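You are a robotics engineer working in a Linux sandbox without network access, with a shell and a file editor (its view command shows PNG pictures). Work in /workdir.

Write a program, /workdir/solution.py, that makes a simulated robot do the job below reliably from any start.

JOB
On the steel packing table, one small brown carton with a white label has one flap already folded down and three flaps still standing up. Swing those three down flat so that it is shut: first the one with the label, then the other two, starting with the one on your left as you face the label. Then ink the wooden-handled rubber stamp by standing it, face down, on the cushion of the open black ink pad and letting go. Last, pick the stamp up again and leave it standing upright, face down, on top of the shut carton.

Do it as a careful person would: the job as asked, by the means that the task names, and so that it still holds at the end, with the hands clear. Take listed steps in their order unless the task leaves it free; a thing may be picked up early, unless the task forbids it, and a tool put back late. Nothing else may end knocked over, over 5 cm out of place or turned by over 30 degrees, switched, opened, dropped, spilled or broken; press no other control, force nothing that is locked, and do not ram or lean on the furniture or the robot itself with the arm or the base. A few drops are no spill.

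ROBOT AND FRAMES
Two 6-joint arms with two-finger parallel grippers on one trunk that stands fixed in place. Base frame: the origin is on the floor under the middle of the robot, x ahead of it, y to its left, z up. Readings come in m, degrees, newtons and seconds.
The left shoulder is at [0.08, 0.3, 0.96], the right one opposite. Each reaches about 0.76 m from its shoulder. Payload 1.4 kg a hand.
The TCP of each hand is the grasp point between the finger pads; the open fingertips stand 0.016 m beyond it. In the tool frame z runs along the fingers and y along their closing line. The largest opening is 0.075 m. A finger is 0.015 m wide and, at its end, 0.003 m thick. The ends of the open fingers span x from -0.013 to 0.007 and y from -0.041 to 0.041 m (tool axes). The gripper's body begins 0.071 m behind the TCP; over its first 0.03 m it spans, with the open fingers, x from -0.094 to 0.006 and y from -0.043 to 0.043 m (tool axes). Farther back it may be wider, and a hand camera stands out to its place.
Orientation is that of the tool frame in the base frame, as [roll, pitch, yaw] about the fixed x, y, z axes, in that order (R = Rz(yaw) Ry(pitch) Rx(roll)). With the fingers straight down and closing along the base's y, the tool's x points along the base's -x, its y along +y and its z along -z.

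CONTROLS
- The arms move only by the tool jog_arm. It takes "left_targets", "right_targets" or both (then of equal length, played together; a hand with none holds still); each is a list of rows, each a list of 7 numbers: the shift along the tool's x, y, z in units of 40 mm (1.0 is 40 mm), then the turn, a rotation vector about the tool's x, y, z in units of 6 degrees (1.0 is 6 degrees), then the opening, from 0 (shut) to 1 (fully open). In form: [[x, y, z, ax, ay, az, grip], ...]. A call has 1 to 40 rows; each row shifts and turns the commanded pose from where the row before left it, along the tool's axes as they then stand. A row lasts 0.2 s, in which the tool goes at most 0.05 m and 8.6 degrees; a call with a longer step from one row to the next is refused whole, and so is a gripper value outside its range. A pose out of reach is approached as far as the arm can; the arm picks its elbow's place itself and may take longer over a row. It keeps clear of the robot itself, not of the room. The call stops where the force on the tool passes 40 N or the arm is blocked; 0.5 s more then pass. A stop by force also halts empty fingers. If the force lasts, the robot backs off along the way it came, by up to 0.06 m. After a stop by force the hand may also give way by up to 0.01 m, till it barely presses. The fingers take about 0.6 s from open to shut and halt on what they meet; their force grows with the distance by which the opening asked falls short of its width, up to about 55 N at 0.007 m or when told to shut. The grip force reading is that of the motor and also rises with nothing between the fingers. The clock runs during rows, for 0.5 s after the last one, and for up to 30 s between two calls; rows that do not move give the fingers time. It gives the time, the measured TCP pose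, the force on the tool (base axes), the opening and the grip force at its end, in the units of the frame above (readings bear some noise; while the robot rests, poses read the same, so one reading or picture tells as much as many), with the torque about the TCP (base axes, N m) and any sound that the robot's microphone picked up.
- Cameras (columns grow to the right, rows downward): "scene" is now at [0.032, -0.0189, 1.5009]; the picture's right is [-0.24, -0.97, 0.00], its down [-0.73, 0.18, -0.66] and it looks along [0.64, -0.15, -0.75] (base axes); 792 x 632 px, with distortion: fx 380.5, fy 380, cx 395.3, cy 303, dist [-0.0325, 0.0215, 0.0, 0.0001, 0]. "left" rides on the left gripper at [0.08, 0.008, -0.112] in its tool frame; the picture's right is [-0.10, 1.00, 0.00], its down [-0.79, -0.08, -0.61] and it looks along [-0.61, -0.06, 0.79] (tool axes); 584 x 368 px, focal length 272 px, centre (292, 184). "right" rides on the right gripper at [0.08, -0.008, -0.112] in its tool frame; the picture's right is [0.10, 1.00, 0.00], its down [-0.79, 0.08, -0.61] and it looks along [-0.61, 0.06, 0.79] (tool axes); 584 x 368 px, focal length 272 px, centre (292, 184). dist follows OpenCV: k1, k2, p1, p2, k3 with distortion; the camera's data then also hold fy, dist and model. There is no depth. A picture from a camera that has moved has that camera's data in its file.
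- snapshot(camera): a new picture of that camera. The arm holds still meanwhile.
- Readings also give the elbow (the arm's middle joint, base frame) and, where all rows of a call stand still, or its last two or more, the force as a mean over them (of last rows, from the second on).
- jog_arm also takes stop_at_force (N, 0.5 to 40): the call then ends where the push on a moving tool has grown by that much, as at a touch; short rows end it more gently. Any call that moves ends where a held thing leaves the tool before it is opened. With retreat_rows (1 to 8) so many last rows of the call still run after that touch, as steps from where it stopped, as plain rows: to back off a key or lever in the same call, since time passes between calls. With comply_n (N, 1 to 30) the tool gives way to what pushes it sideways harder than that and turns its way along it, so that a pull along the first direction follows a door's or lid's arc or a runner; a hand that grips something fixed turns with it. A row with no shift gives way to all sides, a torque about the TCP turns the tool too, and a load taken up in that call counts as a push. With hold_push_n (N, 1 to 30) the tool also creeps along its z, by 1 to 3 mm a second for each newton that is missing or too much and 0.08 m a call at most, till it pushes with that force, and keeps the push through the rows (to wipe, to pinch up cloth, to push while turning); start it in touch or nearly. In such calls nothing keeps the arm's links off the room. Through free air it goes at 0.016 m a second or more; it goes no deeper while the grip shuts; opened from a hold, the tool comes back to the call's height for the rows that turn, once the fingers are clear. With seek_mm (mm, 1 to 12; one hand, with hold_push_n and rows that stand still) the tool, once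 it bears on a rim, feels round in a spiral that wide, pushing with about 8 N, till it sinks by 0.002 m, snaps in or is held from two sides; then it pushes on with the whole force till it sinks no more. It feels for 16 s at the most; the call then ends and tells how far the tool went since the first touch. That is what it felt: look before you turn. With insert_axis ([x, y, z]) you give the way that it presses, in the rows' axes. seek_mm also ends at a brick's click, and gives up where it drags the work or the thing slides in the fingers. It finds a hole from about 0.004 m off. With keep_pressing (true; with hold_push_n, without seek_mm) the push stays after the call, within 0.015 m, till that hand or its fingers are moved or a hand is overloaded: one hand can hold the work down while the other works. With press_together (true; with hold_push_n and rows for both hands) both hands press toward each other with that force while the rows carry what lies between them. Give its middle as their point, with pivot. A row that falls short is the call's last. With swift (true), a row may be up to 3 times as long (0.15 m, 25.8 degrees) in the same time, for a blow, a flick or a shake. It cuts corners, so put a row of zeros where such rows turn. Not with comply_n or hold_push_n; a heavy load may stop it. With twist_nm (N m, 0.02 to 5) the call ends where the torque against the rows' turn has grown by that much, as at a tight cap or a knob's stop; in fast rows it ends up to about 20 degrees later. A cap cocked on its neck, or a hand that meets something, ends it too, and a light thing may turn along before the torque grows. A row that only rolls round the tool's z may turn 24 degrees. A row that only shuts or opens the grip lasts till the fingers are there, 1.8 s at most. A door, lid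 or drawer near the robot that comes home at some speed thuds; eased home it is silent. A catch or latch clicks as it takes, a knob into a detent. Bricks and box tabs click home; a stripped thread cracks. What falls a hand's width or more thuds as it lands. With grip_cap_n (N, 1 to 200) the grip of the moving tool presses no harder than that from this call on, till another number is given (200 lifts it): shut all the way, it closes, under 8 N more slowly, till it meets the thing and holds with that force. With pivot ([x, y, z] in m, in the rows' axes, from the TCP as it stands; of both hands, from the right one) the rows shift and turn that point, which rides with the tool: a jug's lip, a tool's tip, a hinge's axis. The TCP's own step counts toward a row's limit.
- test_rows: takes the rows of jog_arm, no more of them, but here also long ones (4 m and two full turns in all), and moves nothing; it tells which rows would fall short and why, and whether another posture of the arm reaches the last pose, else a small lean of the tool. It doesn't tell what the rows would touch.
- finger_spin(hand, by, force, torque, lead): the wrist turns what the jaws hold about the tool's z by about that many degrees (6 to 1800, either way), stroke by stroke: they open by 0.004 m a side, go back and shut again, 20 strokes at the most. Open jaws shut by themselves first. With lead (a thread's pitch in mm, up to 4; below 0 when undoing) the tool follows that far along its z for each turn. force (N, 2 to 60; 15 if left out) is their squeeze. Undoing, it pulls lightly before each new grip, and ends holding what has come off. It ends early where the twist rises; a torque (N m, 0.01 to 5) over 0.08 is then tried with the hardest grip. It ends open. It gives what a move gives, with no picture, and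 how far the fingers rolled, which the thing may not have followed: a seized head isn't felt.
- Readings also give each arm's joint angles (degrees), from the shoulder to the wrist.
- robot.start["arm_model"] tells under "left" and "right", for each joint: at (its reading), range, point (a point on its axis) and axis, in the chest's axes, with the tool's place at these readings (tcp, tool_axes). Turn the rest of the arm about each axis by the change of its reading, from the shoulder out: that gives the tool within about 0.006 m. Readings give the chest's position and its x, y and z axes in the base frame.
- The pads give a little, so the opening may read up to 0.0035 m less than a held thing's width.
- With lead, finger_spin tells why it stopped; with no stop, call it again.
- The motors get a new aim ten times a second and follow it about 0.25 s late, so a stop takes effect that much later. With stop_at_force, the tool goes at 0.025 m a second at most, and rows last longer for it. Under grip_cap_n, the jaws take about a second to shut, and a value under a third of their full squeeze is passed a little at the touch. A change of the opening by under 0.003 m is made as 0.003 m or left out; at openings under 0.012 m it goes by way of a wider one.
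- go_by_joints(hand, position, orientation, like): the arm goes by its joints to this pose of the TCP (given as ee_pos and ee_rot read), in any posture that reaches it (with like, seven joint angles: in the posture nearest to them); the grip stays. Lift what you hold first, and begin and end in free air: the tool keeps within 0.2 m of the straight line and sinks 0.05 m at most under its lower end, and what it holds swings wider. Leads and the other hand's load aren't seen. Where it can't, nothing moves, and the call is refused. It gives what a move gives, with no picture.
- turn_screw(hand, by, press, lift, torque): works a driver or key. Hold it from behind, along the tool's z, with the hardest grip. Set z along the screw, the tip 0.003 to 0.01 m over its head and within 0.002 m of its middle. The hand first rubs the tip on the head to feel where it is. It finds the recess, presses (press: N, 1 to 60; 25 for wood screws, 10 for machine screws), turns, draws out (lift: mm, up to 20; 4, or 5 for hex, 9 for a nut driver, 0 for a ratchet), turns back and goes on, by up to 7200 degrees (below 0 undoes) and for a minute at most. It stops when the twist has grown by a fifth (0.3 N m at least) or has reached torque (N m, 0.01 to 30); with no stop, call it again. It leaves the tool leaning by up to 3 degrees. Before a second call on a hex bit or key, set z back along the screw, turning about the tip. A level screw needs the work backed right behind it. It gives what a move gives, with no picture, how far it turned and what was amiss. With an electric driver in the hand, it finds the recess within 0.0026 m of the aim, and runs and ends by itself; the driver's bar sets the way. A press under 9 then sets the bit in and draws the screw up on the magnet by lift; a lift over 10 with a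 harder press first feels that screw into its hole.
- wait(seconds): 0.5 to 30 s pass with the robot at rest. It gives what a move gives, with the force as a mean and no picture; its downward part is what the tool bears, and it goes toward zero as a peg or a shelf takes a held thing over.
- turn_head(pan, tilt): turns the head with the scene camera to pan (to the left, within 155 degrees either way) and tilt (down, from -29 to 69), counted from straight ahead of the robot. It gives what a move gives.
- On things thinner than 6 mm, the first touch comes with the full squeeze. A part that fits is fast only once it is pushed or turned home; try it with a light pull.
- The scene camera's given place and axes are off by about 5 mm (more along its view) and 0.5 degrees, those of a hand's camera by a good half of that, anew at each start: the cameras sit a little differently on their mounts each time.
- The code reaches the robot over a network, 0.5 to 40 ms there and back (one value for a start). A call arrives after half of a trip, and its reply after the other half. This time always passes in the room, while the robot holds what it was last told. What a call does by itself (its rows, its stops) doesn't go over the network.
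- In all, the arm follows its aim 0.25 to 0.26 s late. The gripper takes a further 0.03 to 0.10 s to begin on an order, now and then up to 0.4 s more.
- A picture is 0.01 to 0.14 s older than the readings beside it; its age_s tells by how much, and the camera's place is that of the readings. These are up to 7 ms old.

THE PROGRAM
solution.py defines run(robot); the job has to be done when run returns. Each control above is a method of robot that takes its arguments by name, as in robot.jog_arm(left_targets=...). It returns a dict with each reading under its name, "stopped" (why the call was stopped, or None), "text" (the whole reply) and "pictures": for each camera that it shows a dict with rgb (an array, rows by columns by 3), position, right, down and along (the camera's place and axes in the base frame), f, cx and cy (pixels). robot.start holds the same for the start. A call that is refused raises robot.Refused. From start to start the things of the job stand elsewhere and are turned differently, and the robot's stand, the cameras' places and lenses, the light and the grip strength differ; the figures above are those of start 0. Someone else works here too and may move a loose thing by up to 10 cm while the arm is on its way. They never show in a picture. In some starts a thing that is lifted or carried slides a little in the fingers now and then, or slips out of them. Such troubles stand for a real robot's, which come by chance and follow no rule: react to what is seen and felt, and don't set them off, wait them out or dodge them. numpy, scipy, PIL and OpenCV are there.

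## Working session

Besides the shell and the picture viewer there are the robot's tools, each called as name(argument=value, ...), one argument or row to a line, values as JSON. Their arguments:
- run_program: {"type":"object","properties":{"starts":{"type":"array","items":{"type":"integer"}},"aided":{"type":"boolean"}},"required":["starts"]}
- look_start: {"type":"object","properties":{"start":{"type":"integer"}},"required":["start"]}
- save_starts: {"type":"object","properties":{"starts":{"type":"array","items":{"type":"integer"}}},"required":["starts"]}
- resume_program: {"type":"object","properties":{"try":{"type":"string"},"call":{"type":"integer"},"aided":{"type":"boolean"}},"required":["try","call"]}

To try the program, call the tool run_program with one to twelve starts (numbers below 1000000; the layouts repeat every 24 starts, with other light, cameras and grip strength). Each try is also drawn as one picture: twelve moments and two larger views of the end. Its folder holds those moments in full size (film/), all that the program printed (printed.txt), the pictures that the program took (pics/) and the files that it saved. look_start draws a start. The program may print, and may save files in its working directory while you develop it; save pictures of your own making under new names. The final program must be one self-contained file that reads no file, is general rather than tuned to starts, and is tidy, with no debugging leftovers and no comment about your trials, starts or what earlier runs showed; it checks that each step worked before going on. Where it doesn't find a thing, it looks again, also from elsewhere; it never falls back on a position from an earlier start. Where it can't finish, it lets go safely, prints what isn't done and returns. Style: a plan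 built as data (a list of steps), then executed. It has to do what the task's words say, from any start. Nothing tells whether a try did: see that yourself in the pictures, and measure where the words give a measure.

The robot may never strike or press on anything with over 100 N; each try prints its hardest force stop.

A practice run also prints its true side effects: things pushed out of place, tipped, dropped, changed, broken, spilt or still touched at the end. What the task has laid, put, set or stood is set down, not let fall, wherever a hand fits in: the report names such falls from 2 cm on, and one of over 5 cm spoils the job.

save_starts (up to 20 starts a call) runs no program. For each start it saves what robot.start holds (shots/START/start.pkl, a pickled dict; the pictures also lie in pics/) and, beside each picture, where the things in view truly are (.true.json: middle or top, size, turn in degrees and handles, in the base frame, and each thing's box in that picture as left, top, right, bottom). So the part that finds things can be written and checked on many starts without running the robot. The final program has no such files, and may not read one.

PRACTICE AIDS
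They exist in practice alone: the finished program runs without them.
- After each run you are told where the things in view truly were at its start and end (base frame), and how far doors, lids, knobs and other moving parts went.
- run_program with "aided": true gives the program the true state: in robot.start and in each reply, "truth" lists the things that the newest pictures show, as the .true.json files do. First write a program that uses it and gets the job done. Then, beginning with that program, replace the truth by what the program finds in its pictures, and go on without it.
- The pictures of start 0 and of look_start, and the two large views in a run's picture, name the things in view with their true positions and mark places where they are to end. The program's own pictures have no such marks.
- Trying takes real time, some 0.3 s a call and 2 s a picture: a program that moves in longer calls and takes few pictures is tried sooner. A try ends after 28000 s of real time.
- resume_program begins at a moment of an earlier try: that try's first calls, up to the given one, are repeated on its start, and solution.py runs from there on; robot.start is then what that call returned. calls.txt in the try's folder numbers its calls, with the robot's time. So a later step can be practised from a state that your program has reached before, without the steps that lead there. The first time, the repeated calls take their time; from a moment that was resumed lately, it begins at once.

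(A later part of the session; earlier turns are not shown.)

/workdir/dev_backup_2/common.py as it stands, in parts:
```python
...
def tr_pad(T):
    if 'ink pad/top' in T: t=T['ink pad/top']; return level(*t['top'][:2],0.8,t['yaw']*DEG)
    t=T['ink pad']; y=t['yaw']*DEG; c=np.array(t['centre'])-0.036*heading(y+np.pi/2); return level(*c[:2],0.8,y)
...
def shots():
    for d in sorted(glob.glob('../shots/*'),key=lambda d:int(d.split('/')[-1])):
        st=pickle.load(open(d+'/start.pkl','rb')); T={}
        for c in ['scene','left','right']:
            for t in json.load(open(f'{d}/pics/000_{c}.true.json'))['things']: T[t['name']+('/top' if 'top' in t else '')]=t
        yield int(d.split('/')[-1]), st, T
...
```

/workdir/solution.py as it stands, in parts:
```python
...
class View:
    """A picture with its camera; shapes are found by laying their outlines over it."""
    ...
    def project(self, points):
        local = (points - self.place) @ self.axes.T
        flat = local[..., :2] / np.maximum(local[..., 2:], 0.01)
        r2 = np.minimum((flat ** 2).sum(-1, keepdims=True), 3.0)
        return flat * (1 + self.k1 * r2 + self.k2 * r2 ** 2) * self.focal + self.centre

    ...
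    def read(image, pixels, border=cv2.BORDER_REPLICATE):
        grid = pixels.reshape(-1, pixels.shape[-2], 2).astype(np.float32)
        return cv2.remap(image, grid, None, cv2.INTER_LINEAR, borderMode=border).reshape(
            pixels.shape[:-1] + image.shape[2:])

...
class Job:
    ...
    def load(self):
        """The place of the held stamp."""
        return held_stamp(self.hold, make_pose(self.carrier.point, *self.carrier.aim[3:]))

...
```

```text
truly, parts that move: printed parcel carton front flap turns from 90 (shut) to -10 (open) degrees: -1.7 at the start, -1.7 to 92.3 on the way, 92.3 at the end; printed parcel carton left flap turns from 90 (shut) to -10 (open) degrees: -0 at the start, -0 to 90.2 on the way, 90.2 at the end; printed parcel carton right flap turns from 90 (shut) to -10 (open) degrees: -1 at the start, -1 to 88.3 on the way, 88.2 at the end; long parcel carton left flap turns from 90 (shut) to -10 (open) degrees: 1.4 at the start, 1.4 to 1.4 on the way, 1.4 at the end; printed parcel carton back flap turns from 90 (shut) to -10 (open) degrees: 90 at the start, 90 to 90.2 on the way, 90.2 at the end; long parcel carton front flap turns from 90 (shut) to -10 (open) degrees: -10 at the start, -10 to -10 on the way, -10 at the end; rice cracker case front flap turns from 90 (shut) to -10 (open) degrees: 97.2 at the start, 97.2 to 97.2 on the way, 97.2 at the end; half packed parcel carton left flap turns from 90 (shut) to -10 (open) degrees: -6.2 at the start, -6.2 to -6.2 on the way, -6.2 at the end
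The carton is shut and the inked stamp stands on it.

start 623601: the program ran to its end; ended at 332 s after 161 calls; force stops 0; side effects: none; picture: runs/030_start623601/film.png
truly, at the start (base frame, m): printed parcel carton front flap middle [0.468, -0.043, 1.048], turned to -1.7 degrees (shut 90.0, open -10.0); printed parcel carton left flap middle [0.562, 0.049, 1.049], turned to -0.0 degrees (shut 90.0, open -10.0); printed parcel carton right flap middle [0.57, -0.128, 1.049], turned to -1.0 degrees (shut 90.0, open -10.0); rubber stamp middle [0.399, 0.264, 0.839], turned -106.0 degrees; ink pad top [0.629, 0.234, 0.814], turned 151.0 degrees; printed parcel carton middle [0.566, -0.039, 0.901], turned -88.0 degrees; snack catalogue middle [0.454, 0.426, 0.802], turned -85.0 degrees; snack catalogue middle [0.454, 0.429, 0.807], turned -87.0 degrees; snack catalogue middle [0.454, 0.432, 0.811], turned -88.0 degrees; ink pad middle [0.612, 0.202, 0.808], turned 151.0 degrees; printed parcel carton back flap middle [0.613, -0.037, 0.999], turned to 90.0 degrees (shut 90.0, open -10.0); long parcel carton left flap middle [0.532, -0.664, 1.049], turned to 1.4 degrees (shut 90.0, open -10.0)
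truly, at the end (base frame, m): printed parcel carton front flap middle [0.519, -0.041, 0.996], turned to 92.9 degrees (shut 90.0, open -10.0); printed parcel carton left flap middle [0.565, 0.002, 1.002], turned to 90.2 degrees (shut 90.0, open -10.0); printed parcel carton right flap middle [0.568, -0.08, 1.003], turned to 88.2 degrees (shut 90.0, open -10.0); rubber stamp middle [0.564, 0.001, 1.042], turned -50.0 degrees; ink pad top [0.629, 0.234, 0.814], turned 151.0 degrees; printed parcel carton middle [0.566, -0.039, 0.901], turned -88.0 degrees; snack catalogue middle [0.454, 0.432, 0.811], turned -88.0 degrees; snack catalogue middle [0.454, 0.429, 0.807], turned -87.0 degrees; snack catalogue middle [0.454, 0.426, 0.802], turned -85.0 degrees; long parcel carton left flap middle [0.532, -0.664, 1.049], turned to 1.4 degrees (shut 90.0, open -10.0); chocolate bar middle [0.48, 0.74, 0.807], turned 0.0 degrees; long parcel carton middle [0.539, -0.751, 0.901], turned -85.0 degrees
truly, parts that move: printed parcel carton front flap turns from 90 (shut) to -10 (open) degrees: -1.7 at the start, -1.7 to 92.9 on the way, 92.9 at the end; printed parcel carton left flap turns from 90 (shut) to -10 (open) degrees: -0 at the start, -0 to 90.2 on the way, 90.2 at the end; printed parcel carton right flap turns from 90 (shut) to -10 (open) degrees: -1 at the start, -1 to 88.3 on the way, 88.2 at the end; printed parcel carton back flap turns from 90 (shut) to -10 (open) degrees: 90 at the start, 90 to 90.3 on the way, 90.3 at the end; long parcel carton left flap turns from 90 (shut) to -10 (open) degrees: 1.4 at the start, 1.4 to 1.4 on the way, 1.4 at the end; rice cracker case front flap turns from 90 (shut) to -10 (open) degrees: 97.2 at the start, 97.2 to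 97.2 on the way, 97.2 at the end; long parcel carton front flap turns from 90 (shut) to -10 (open) degrees: -10 at the start, -10 to -10 on the way, -10 at the end; half packed parcel carton left flap turns from 90 (shut) to -10 (open) degrees: -6.2 at the start, -6.2 to -6.2 on the way, -6.2 at the end
The carton is shut and the inked stamp stands on it.

start 441035: the program ran to its end; ended at 338 s after 166 calls; force stops 0; side effects: none; picture: runs/030_start441035/film.png
truly, at the start (base frame, m): printed parcel carton front flap middle [0.468, -0.098, 1.048], turned to -1.7 degrees (shut 90.0, open -10.0); printed parcel carton left flap middle [0.562, -0.006, 1.049], turned to -0.0 degrees (shut 90.0, open -10.0); printed parcel carton right flap middle [0.57, -0.183, 1.049], turned to -1.0 degrees (shut 90.0, open -10.0); rubber stamp middle [0.42, 0.221, 0.839], turned 38.0 degrees; ink pad top [0.637, 0.166, 0.814], turned -48.0 degrees; printed parcel carton middle [0.566, -0.094, 0.901], turned -88.0 degrees; snack catalogue middle [0.454, 0.377, 0.811], turned -88.0 degrees; snack catalogue middle [0.454, 0.374, 0.807], turned -87.0 degrees; snack catalogue middle [0.454, 0.371, 0.802], turned -85.0 degrees; ink pad middle [0.664, 0.19, 0.808], turned -48.0 degrees; printed parcel carton back flap middle [0.613, -0.092, 0.999], turned to 90.0 degrees (shut 90.0, open -10.0); long parcel carton left flap middle [0.532, -0.564, 1.049], turned to 1.4 degrees (shut 90.0, open -10.0); long parcel carton middle [0.539, -0.651, 0.901], turned -85.0 degrees
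truly, at the end (base frame, m): printed parcel carton front flap middle [0.519, -0.096, 0.998], turned to 91.5 degrees (shut 90.0, open -10.0); printed parcel carton left flap middle [0.565, -0.053, 1.002], turned to 90.2 degrees (shut 90.0, open -10.0); printed parcel carton right flap middle [0.568, -0.135, 1.003], turned to 88.2 degrees (shut 90.0, open -10.0); rubber stamp middle [0.53, -0.055, 1.042], turned -73.0 degrees; ink pad top [0.637, 0.166, 0.814], turned -48.0 degrees; printed parcel carton middle [0.566, -0.094, 0.901], turned -88.0 degrees; long parcel carton front flap middle [0.429, -0.66, 1.047], turned to -10.0 degrees (shut 90.0, open -10.0); long parcel carton left flap middle [0.532, -0.564, 1.049], turned to 1.4 degrees (shut 90.0, open -10.0); snack catalogue middle [0.454, 0.377, 0.811], turned -88.0 degrees; snack catalogue middle [0.454, 0.374, 0.807], turned -87.0 degrees; snack catalogue middle [0.454, 0.371, 0.802], turned -85.0 degrees; long parcel carton middle [0.539, -0.651, 0.901], turned -85.0 degrees
truly, parts that move: printed parcel carton front flap turns from 90 (shut) to -10 (open) degrees: -1.7 at the start, -1.7 to 91.5 on the way, 91.5 at the end; printed parcel carton left flap turns from 90 (shut) to -10 (open) degrees: -0 at the start, -0 to 90.2 on the way, 90.2 at the end; printed parcel carton right flap turns from 90 (shut) to -10 (open) degrees: -1 at the start, -1 to 88.3 on the way, 88.2 at the end; printed parcel carton back flap turns from 90 (shut) to -10 (open) degrees: 90 at the start, 90 to 90.3 on the way, 90.3 at the end; long parcel carton left flap turns from 90 (shut) to -10 (open) degrees: 1.4 at the start, 1.4 to 1.4 on the way, 1.4 at the end; long parcel carton right flap turns from 90 (shut)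 to -10 (open) degrees: 0 at the start, 0 to 0 on the way, 0 at the end; rice cracker case front flap turns from 90 (shut) to -10 (open) degrees: 97.2 at the start, 97.2 to 97.2 on the way, 97.2 at the end; long parcel carton back flap turns from 90 (shut) to -10 (open) degrees: -7 at the start, -7 to -7 on the way, -7 at the end
The carton is shut and the inked stamp stands on it.
```

```bash
cd /workdir/dev; cat t_ink2.py; python t_ink2.py '030*'; ls /workdir/runs/030_start54697; cat /workdir/runs/030_start54697/printed.txt
```

```text
import sys,os
exec(open('common.py').read())
from PIL import Image
truth={s%24:T for s,st,T in shots()}
tiles=[]
for d in sorted(glob.glob('../runs/'+sys.argv[1])):
    s=int(d.split('start')[1]); pad=tr_pad(truth[s%24]); fs=sorted(glob.glob(d+'/pics/*_scene.png'))
    calls=[int(os.path.basename(f)[:3]) for f in fs]
    # check + next survey are two scene pictures in a row; the last such pair precedes the final carry
    k=[k for k in range(1,len(fs)) if calls[k]-calls[k-1]==1][-1]
    for f,c3,half in ((fs[k],pad[:3]+[0,0,0.035],32),(fs[-1],tr_carton(truth[s%24])[:3]+[0,0,0.2],64)):
        j=json.load(open(f[:-4]+'.json')); j['rgb']=np.array(Image.open(f).convert('RGB')); v=View(j)
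        c=np.round(v.project(c3)).astype(int)
        im=cv2.resize(j['rgb'][c[1]-half:c[1]+half,c[0]-half:c[0]+half],(192,192),interpolation=cv2.INTER_CUBIC)
        cv2.putText(im,'%d #%s'%(s,os.path.basename(f)[:3]),(3,14),0,0.45,(255,0,0),1); tiles.append(im)
n=8
while len(tiles)%n: tiles.append(np.zeros_like(tiles[0]))
Image.fromarray(np.vstack([np.hstack(tiles[i:i+n]) for i in range(0,len(tiles),n)])).save('/tmp/ink.png')
calls.txt
film
film.png
pics
printed.txt
solution.py
stand the stamp on the ink pad's cushion: the stamp seems to have moved
stand the stamp on the ink pad's cushion: not yet done
stand the stamp on the ink pad's cushion: not yet done
The carton is shut and the inked stamp stands on it.
```

View /tmp/ink.png

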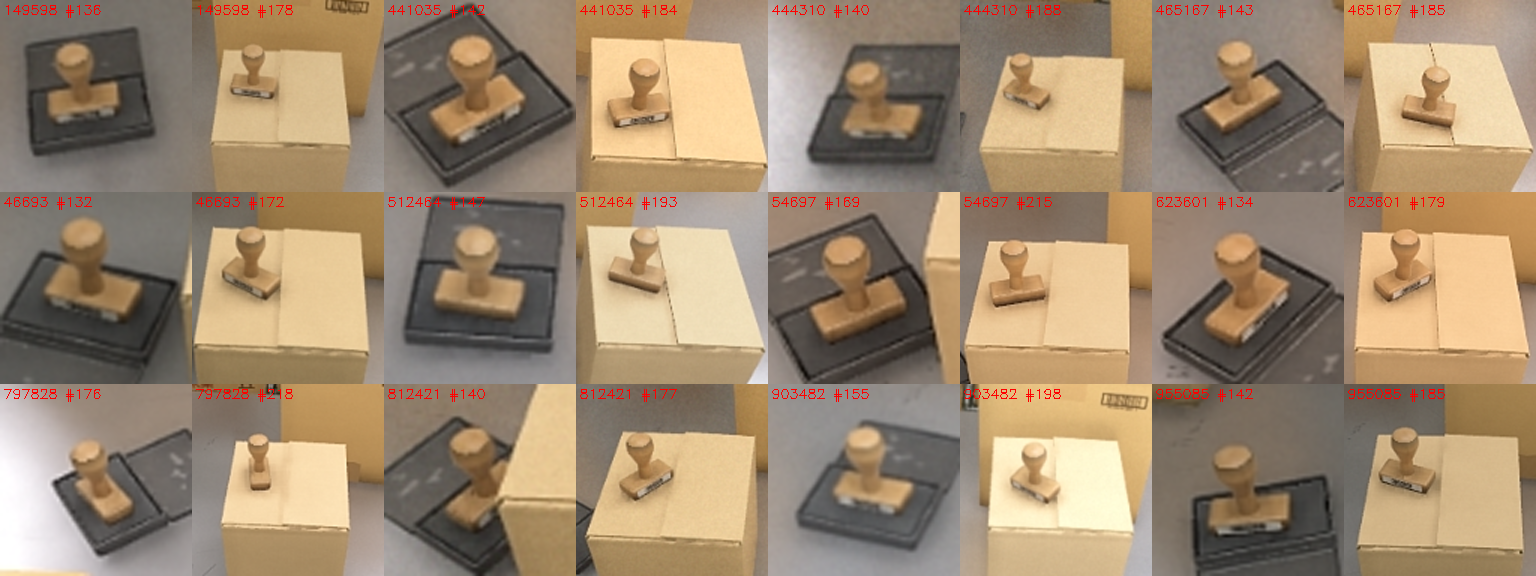

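View /workdir/runs/030_start54697/film.png

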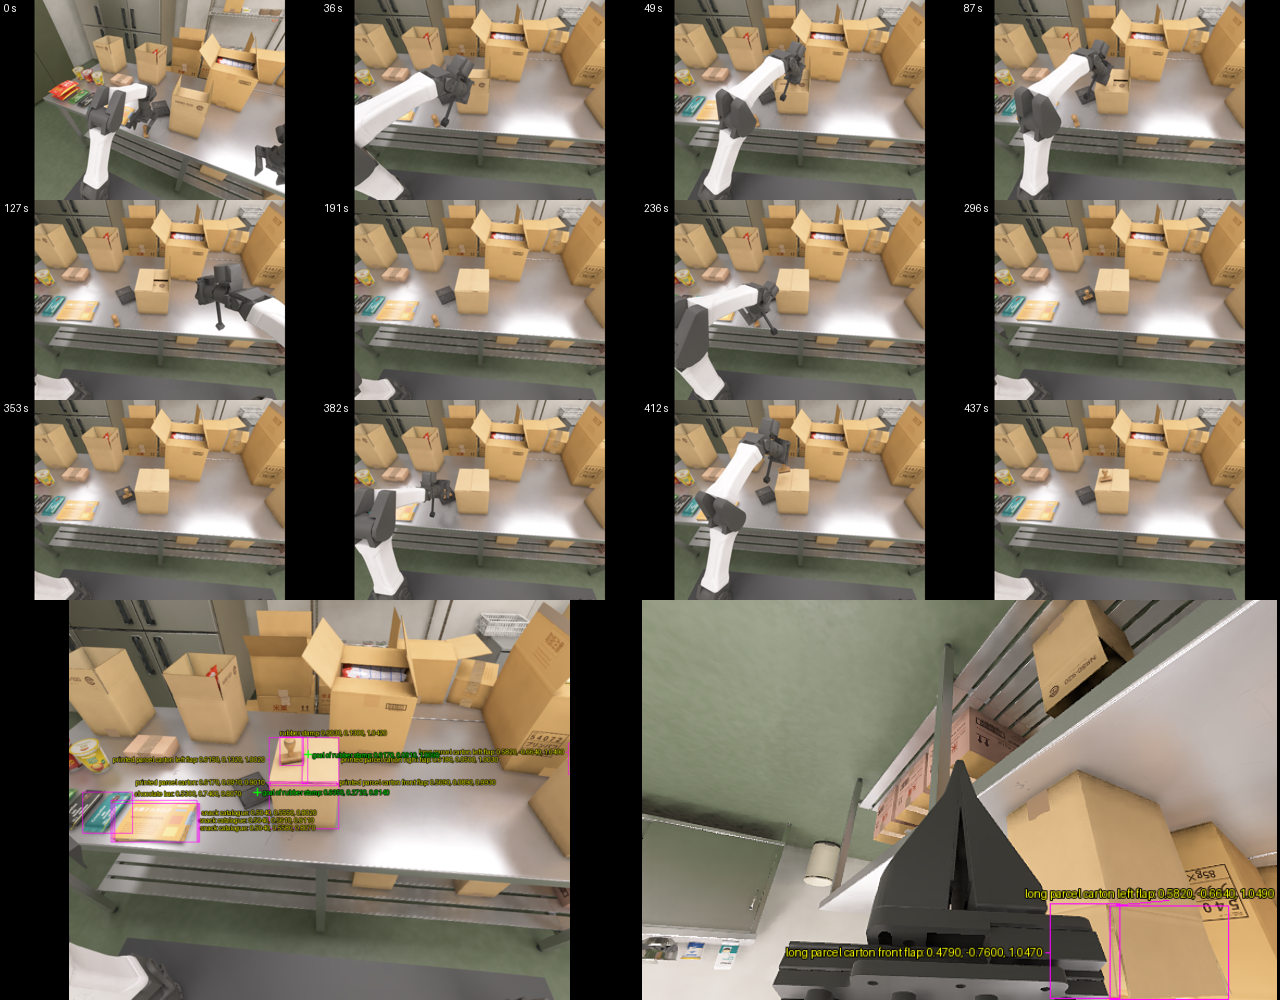

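```bash
cd /workdir; sed -n 95,194p runs/030_start54697/calls.txt | cut -c1-110; ls runs/030_start54697/pics/*.png | xargs -n1 basename | tr '\n' ' '; grep -n "seems to have moved" -B25 -A6 solution.py
```

```text
95 251.4 s jog_arm
96 252.9 s jog_arm
97 254.4 s jog_arm
98 255.4 s jog_arm
99 258.8 s jog_arm
100 258.8 s snapshot
101 260.6 s jog_arm
102 260.7 s snapshot
103 261.9 s jog_arm
104 262.8 s jog_arm
105 262.8 s snapshot
106 265.8 s jog_arm
107 266.7 s jog_arm
108 267.7 s jog_arm
109 268.6 s jog_arm
110 269.5 s jog_arm
111 270.4 s jog_arm
112 271.3 s jog_arm
113 272.3 s jog_arm
114 273.2 s jog_arm
115 274.6 s jog_arm
116 276.1 s jog_arm
117 280.3 s jog_arm
118 280.3 s snapshot
119 296.0 s snapshot
120 315.4 s jog_arm
121 315.4 s snapshot
122 316.2 s jog_arm
123 316.2 s snapshot
124 319.3 s jog_arm
125 319.4 s snapshot
126 322.5 s jog_arm
127 322.5 s snapshot
128 328.3 s jog_arm
129 329.9 s jog_arm
130 331.4 s jog_arm
131 332.3 s jog_arm
132 333.1 s jog_arm
133 333.1 s snapshot
134 334.5 s jog_arm
135 335.2 s jog_arm
136 335.3 s snapshot
137 338.2 s jog_arm
138 339.2 s jog_arm
139 340.1 s jog_arm
140 341.0 s jog_arm
141 341.9 s jog_arm
142 342.9 s jog_arm
143 343.8 s jog_arm
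144 344.7 s jog_arm
145 345.6 s jog_arm
146 347.6 s jog_arm
147 349.1 s jog_arm
148 353.2 s jog_arm
149 353.3 s snapshot
150 364.9 s snapshot
151 382.1 s jog_arm
152 382.1 s snapshot
153 382.9 s jog_arm
154 382.9 s snapshot
155 386.0 s jog_arm
156 386.8 s jog_arm
157 386.8 s snapshot
158 389.6 s jog_arm
159 390.3 s jog_arm
160 391.1 s jog_arm
161 391.1 s snapshot
162 393.6 s jog_arm
163 394.3 s jog_arm
164 395.2 s jog_arm
165 395.2 s snapshot
166 401.0 s jog_arm
167 402.5 s jog_arm
168 404.0 s jog_arm
169 404.9 s jog_arm
170 409.2 s jog_arm
171 409.2 s snapshot
172 411.6 s jog_arm
173 411.6 s snapshot
174 413.0 s jog_arm
175 413.9 s jog_arm
176 414.6 s jog_arm
177 415.5 s jog_arm
178 415.5 s snapshot
179 418.5 s jog_arm
180 419.4 s jog_arm
181 420.3 s jog_arm
182 421.3 s jog_arm
183 422.2 s jog_arm
184 423.2 s jog_arm
185 424.1 s jog_arm
186 425.0 s jog_arm
187 425.9 s jog_arm
188 426.9 s jog_arm
189 427.8 s jog_arm
190 428.7 s jog_arm
191 430.6 s jog_arm
192 432.1 s jog_arm
193 437.1 s jog_arm
194 437.1 s snapshot
000_left.png 000_right.png 000_scene.png 008_scene.png 009_scene.png 012_scene.png 014_scene.png 015_left.png 019_left.png 020_scene.png 022_left.png 023_scene.png 025_left.png 026_scene.png 028_left.png 029_scene.png 035_scene.png 036_scene.png 039_scene.png 056_scene.png 057_scene.png 060_scene.png 062_scene.png 078_scene.png 079_scene.png 082_scene.png 084_scene.png 086_scene.png 088_left.png 094_scene.png 095_scene.png 098_scene.png 100_scene.png 102_left.png 105_left.png 108_left.png 115_scene.png 117_scene.png 120_left.png 134_scene.png 135_scene.png 138_scene.png 140_left.png 142_left.png 144_left.png 151_scene.png 154_left.png 168_scene.png 169_scene.png 171_scene.png 173_left.png 176_left.png 180_left.png 184_left.png 191_scene.png 193_scene.png 198_left.png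 215_scene.png 1177-        if next(self.overviews(), None) is None:
1178-            raise Trouble("the carton is not to be seen")
1179-
1180-    def survey(self):
1181-        """Find the carton, the pad and the stamp, looking again and from elsewhere if need be."""
1182-        pad = None
1183-        for view in chain(self.overviews(), self.side_views()):
1184-            beside = view.without(self.carton, carton_shape([]))
1185-            if pad is None:
1186-                pad = find_pad(self.without_stamp(beside), self.pad)
1187-            if pad is not None:
1188-                self.pad, self.spots = pad, bare_spots(beside, self.carton, pad)
1189-                backdrop = self.backdrop if view is self.overview else None
1190-                stamp = self.stamp if self.carrier else find_stamp(view, self.carton, pad, self.stamp, backdrop,
1191-                                                                   self.doubted)
1192-                if stamp is not None:
1193-                    self.stamp = stamp
1194-                    self.clutter = [Clutter(self.without_stamp(beside))]
1195-                    return
1196-        raise Trouble(f"the {'ink pad' if pad is None else 'stamp'} is not to be seen")
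1197-
1198-    def alarm(self, name, place):
1199-        """Break off, since a thing seems to have left that place; unless this has proved wrong before."""
1200-        if all(np.linalg.norm(place[:3] - other[:3]) > 0.005 for other in self.alarms):
1201-            self.alarms.append(place)
1202:            raise Trouble(f"the {name} seems to have moved")
1203-
1204-    def watch(self, everything):
1205-        """Make sure that the things still stand where the overview showed them, and that a load is still held."""
1206-        if self.has_lost_stamp():
1207-            raise Trouble("the stamp has slipped out of the fingers")
1208-        view = self.scene()
```

```bash
cd /workdir; grep -n "not yet done" -B32 -A25 solution.py; for d in runs/030_start797828 runs/029_start973262; do ls $d/pics/*.png | xargs -n1 basename | tr '\n' ' '; echo; done
```

```text
1471-    def stamp_is_on_carton(self):
1472-        return (self.stamp_stands_free() and on_carton_level(self.stamp)
1473-                and all(lies_over(corner, self.carton, CARTON_HALF) for corner in put(self.stamp, FACE)))
1474-
1475-
1476-Step = namedtuple("Step", "title deed check details", defaults=[()])
1477-
1478-PLAN = [
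1479-    Step("bring the arms out of the view", Job.clear_view, Job.carton_is_found),
1480-    Step("shut the flap with the label", Job.fold, Job.flap_is_shut, ("label",)),
1481-    Step("shut the left flap", Job.fold, Job.flap_is_shut, ("left",)),
1482-    Step("shut the right flap", Job.fold, Job.flap_is_shut, ("right",)),
1483-    Step("stand the stamp on the ink pad's cushion", Job.ink_stamp, Job.stamp_is_on_cushion),
1484-    Step("stand the stamp on the carton", Job.stamp_carton, Job.stamp_is_on_carton),
1485-]
1486-GIVING_UP = Step("let go of the stamp", Job.put_stamp_back, lambda job: job.carrier is None)
1487-ATTEMPTS = 10
1488-
1489-
1490-def carry_out(job, step):
1491-    """Do a step and withdraw the hands till its check holds; False if it does not after all attempts."""
1492-    def tried(action, *details):
1493-        try:
1494-            return action(job, *details)
1495-        except (Trouble, job.robot.Refused) as trouble:
1496-            print(f"{step.title}: {trouble}")
1497-            return False
1498-
1499-    for _ in range(ATTEMPTS):
1500-        tried(step.deed, *step.details)
1501-        if tried(Job.withdraw) and tried(step.check, *step.details):
1502-            return True
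1503:        print(f"{step.title}: not yet done")
1504-    return False
1505-
1506-
1507-def run(robot):
1508-    job = Job(robot)
1509-    for number, step in enumerate(PLAN):
1510-        if not carry_out(job, step):
1511-            carry_out(job, GIVING_UP)
1512-            print("Not done:", "; ".join(step.title for step in PLAN[number:]))
1513-            return
1514-    print("The carton is shut and the inked stamp stands on it.")
000_left.png 000_right.png 000_scene.png 008_scene.png 009_scene.png 012_scene.png 014_scene.png 015_left.png 019_left.png 020_scene.png 022_left.png 023_scene.png 025_left.png 026_scene.png 028_left.png 029_scene.png 031_left.png 032_scene.png 034_left.png 035_scene.png 037_left.png 038_scene.png 040_left.png 041_scene.png 043_left.png 044_scene.png 046_left.png 047_scene.png 049_left.png 054_scene.png 055_scene.png 058_scene.png 076_scene.png 077_scene.png 080_scene.png 082_scene.png 097_scene.png 098_scene.png 101_scene.png 103_left.png 105_left.png 108_left.png 115_scene.png 117_scene.png 121_left.png 136_scene.png 137_scene.png 140_scene.png 142_scene.png 144_left.png 147_left.png 149_left.png 157_scene.png 160_left.png 175_scene.png 176_scene.png 178_scene.png 180_scene.png 182_left.png 186_left.png 188_left.png 195_scene.png 197_scene.png 202_left.png 218_scene.png 
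000_left.png 000_right.png 000_scene.png 008_scene.png 009_scene.png 012_scene.png 013_right.png 017_right.png 018_scene.png 020_right.png 021_scene.png 023_right.png 024_scene.png 026_right.png 027_scene.png 029_right.png 030_scene.png 032_right.png 033_scene.png 035_right.png 036_scene.png 038_right.png 039_scene.png 041_right.png 042_scene.png 044_right.png 045_scene.png 047_right.png 048_scene.png 050_right.png 051_scene.png 053_right.png 054_scene.png 056_right.png 061_scene.png 062_scene.png 065_scene.png 067_scene.png 080_scene.png 081_scene.png 084_scene.png 100_scene.png 101_scene.png 104_scene.png 106_scene.png 108_left.png 111_left.png 114_left.png 121_scene.png 123_scene.png 126_left.png 143_scene.png 144_scene.png 147_scene.png 149_scene.png 151_left.png 153_left.png 155_left.png 159_left.png 167_scene.png 172_left.png 189_scene.png 190_scene.png 193_scene.png 195_scene.png 197_right.png 201_right.png 203_right.png 212_scene.png 214_scene.png 216_right.png 235_scene.png 
```

```bash
cd /workdir/dev; cat > t_rep.py <<'EOF'
import sys,os
exec(open('common.py').read())
from PIL import Image
truth={s%24:T for s,st,T in shots()}
rows=[]
for d,s,nums in (('030_start54697',54697,[82,84,86,94,98,100,134,168]),('030_start797828',797828,[101,115,117,136,137,140,157,175]),('029_start973262',973262,[104,121,123,143,144,147,167,189])):
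    pad=tr_pad(truth[s%24]); tiles=[]
    for n in nums:
        f='../runs/%s/pics/%03d_scene.png'%(d,n)
        j=json.load(open(f[:-4]+'.json')); j['rgb']=np.array(Image.open(f).convert('RGB')); v=View(j)
        if s==54697 and n<=100: c3,half=np.array([0.5,0.29,0.84]),70
        else: c3,half=pad[:3]+[0,0,0.035],36
        c=np.round(v.project(c3)).astype(int)
        im=cv2.resize(j['rgb'][c[1]-half:c[1]+half,c[0]-half:c[0]+half],(192,192),interpolation=cv2.INTER_CUBIC)
        cv2.putText(im,'%d #%d'%(s,n),(3,14),0,0.45,(255,0,0),1); tiles.append(im)
    rows.append(np.hstack(tiles))
Image.fromarray(np.vstack(rows)).save('/tmp/rep.png')
EOF
python t_rep.py; cd ..; sed -n 1204,1235p solution.py; grep -n "def stamp_is_on_cushion" -A14 solution.py
```

```text
    def watch(self, everything):
        """Make sure that the things still stand where the overview showed them, and that a load is still held."""
        if self.has_lost_stamp():
            raise Trouble("the stamp has slipped out of the fingers")
        view = self.scene()
        things = [("carton", view, self.carton, carton_shape(self.upright), brown_edge)]
        if everything:
            view = view.without(self.carton, carton_shape(self.upright))
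            things.append(("ink pad", self.without_stamp(view), self.pad, PAD_SHAPE, black_edge))
            if self.carrier is None:
                things.append(("stamp", view, self.stamp, STAMP_SHAPE, any_edge))
        for name, view, place, *looks in things:
            if view.kept(self.overview, place, *looks) < 0.7:
                self.alarm(name, place)

    # Going about

    def blocks(self, with_stamp=True, with_flat_things=True):
        blocks = [TABLE, carton_block(self.carton)] + [flap_block(self.carton, name) for name in self.upright]
        if with_flat_things and self.pad is not None:
            blocks += [pad_block(self.pad), *self.clutter]
        if with_stamp and self.stamp is not None and self.carrier is None:
            blocks.append(stamp_block(self.stamp))
        return blocks

    def clear_view(self):
        for arm in self.arms:
            arm.move([make_pose([*arm.aim[:2], max(arm.aim[2], 0.92)], *arm.aim[3:]),
                      arm.reaching(arm.bearing(arm.aim), 0.26, 1.0, 15 * DEG)])
            arm.move([arm.rest])

    def carton_is_found(self):
1465:    def stamp_is_on_cushion(self):
1466-        return self.stamp_stands_free() and cushion_margin(self.pad, self.stamp) >= 0.001
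1467-
1468-    def stamp_carton(self):
1469-        self.move_stamp(lambda: carton_goals(self.carton))
1470-
1471-    def stamp_is_on_carton(self):
1472-        return (self.stamp_stands_free() and on_carton_level(self.stamp)
1473-                and all(lies_over(corner, self.carton, CARTON_HALF) for corner in put(self.stamp, FACE)))
1474-
1475-
1476-Step = namedtuple("Step", "title deed check details", defaults=[()])
1477-
1478-PLAN = [
1479-    Step("bring the arms out of the view", Job.clear_view, Job.carton_is_found),
```

View /tmp/rep.png

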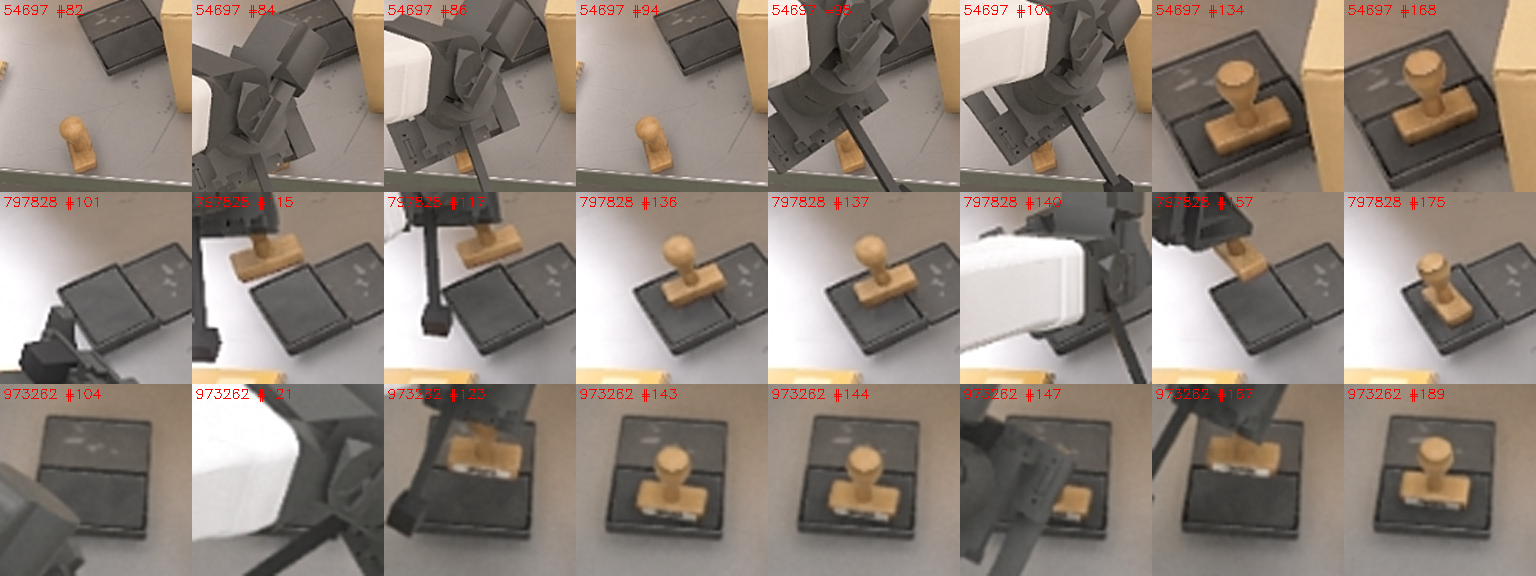

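```bash
cd /workdir; md5sum solution.py runs/029_start973262/solution.py runs/030_start54697/solution.py; grep -nE "^(import|from) " solution.py; grep -nE "open\(|imwrite|imread|pickle|np\.(load|save)|truth|TODO|debug" solution.py || echo "no file access, truth or debugging"; python -m py_compile solution.py && echo compiles; cat runs/029_*/printed.txt runs/030_*/printed.txt | sort | uniq -c
```

```text
2b4a3f434ee6960dd7f182fd97220e2c  solution.py
2b4a3f434ee6960dd7f182fd97220e2c  runs/029_start973262/solution.py
2b4a3f434ee6960dd7f182fd97220e2c  runs/030_start54697/solution.py
7:import copy
8:from collections import namedtuple
9:from contextlib import suppress
10:from itertools import chain, compress, product
12:import cv2
13:import numpy as np
14:from scipy.spatial.transform import Rotation
no file access, truth or debugging
compiles
     24 The carton is shut and the inked stamp stands on it.
      4 stand the stamp on the ink pad's cushion: not yet done
      1 stand the stamp on the ink pad's cushion: the stamp seems to have moved
```

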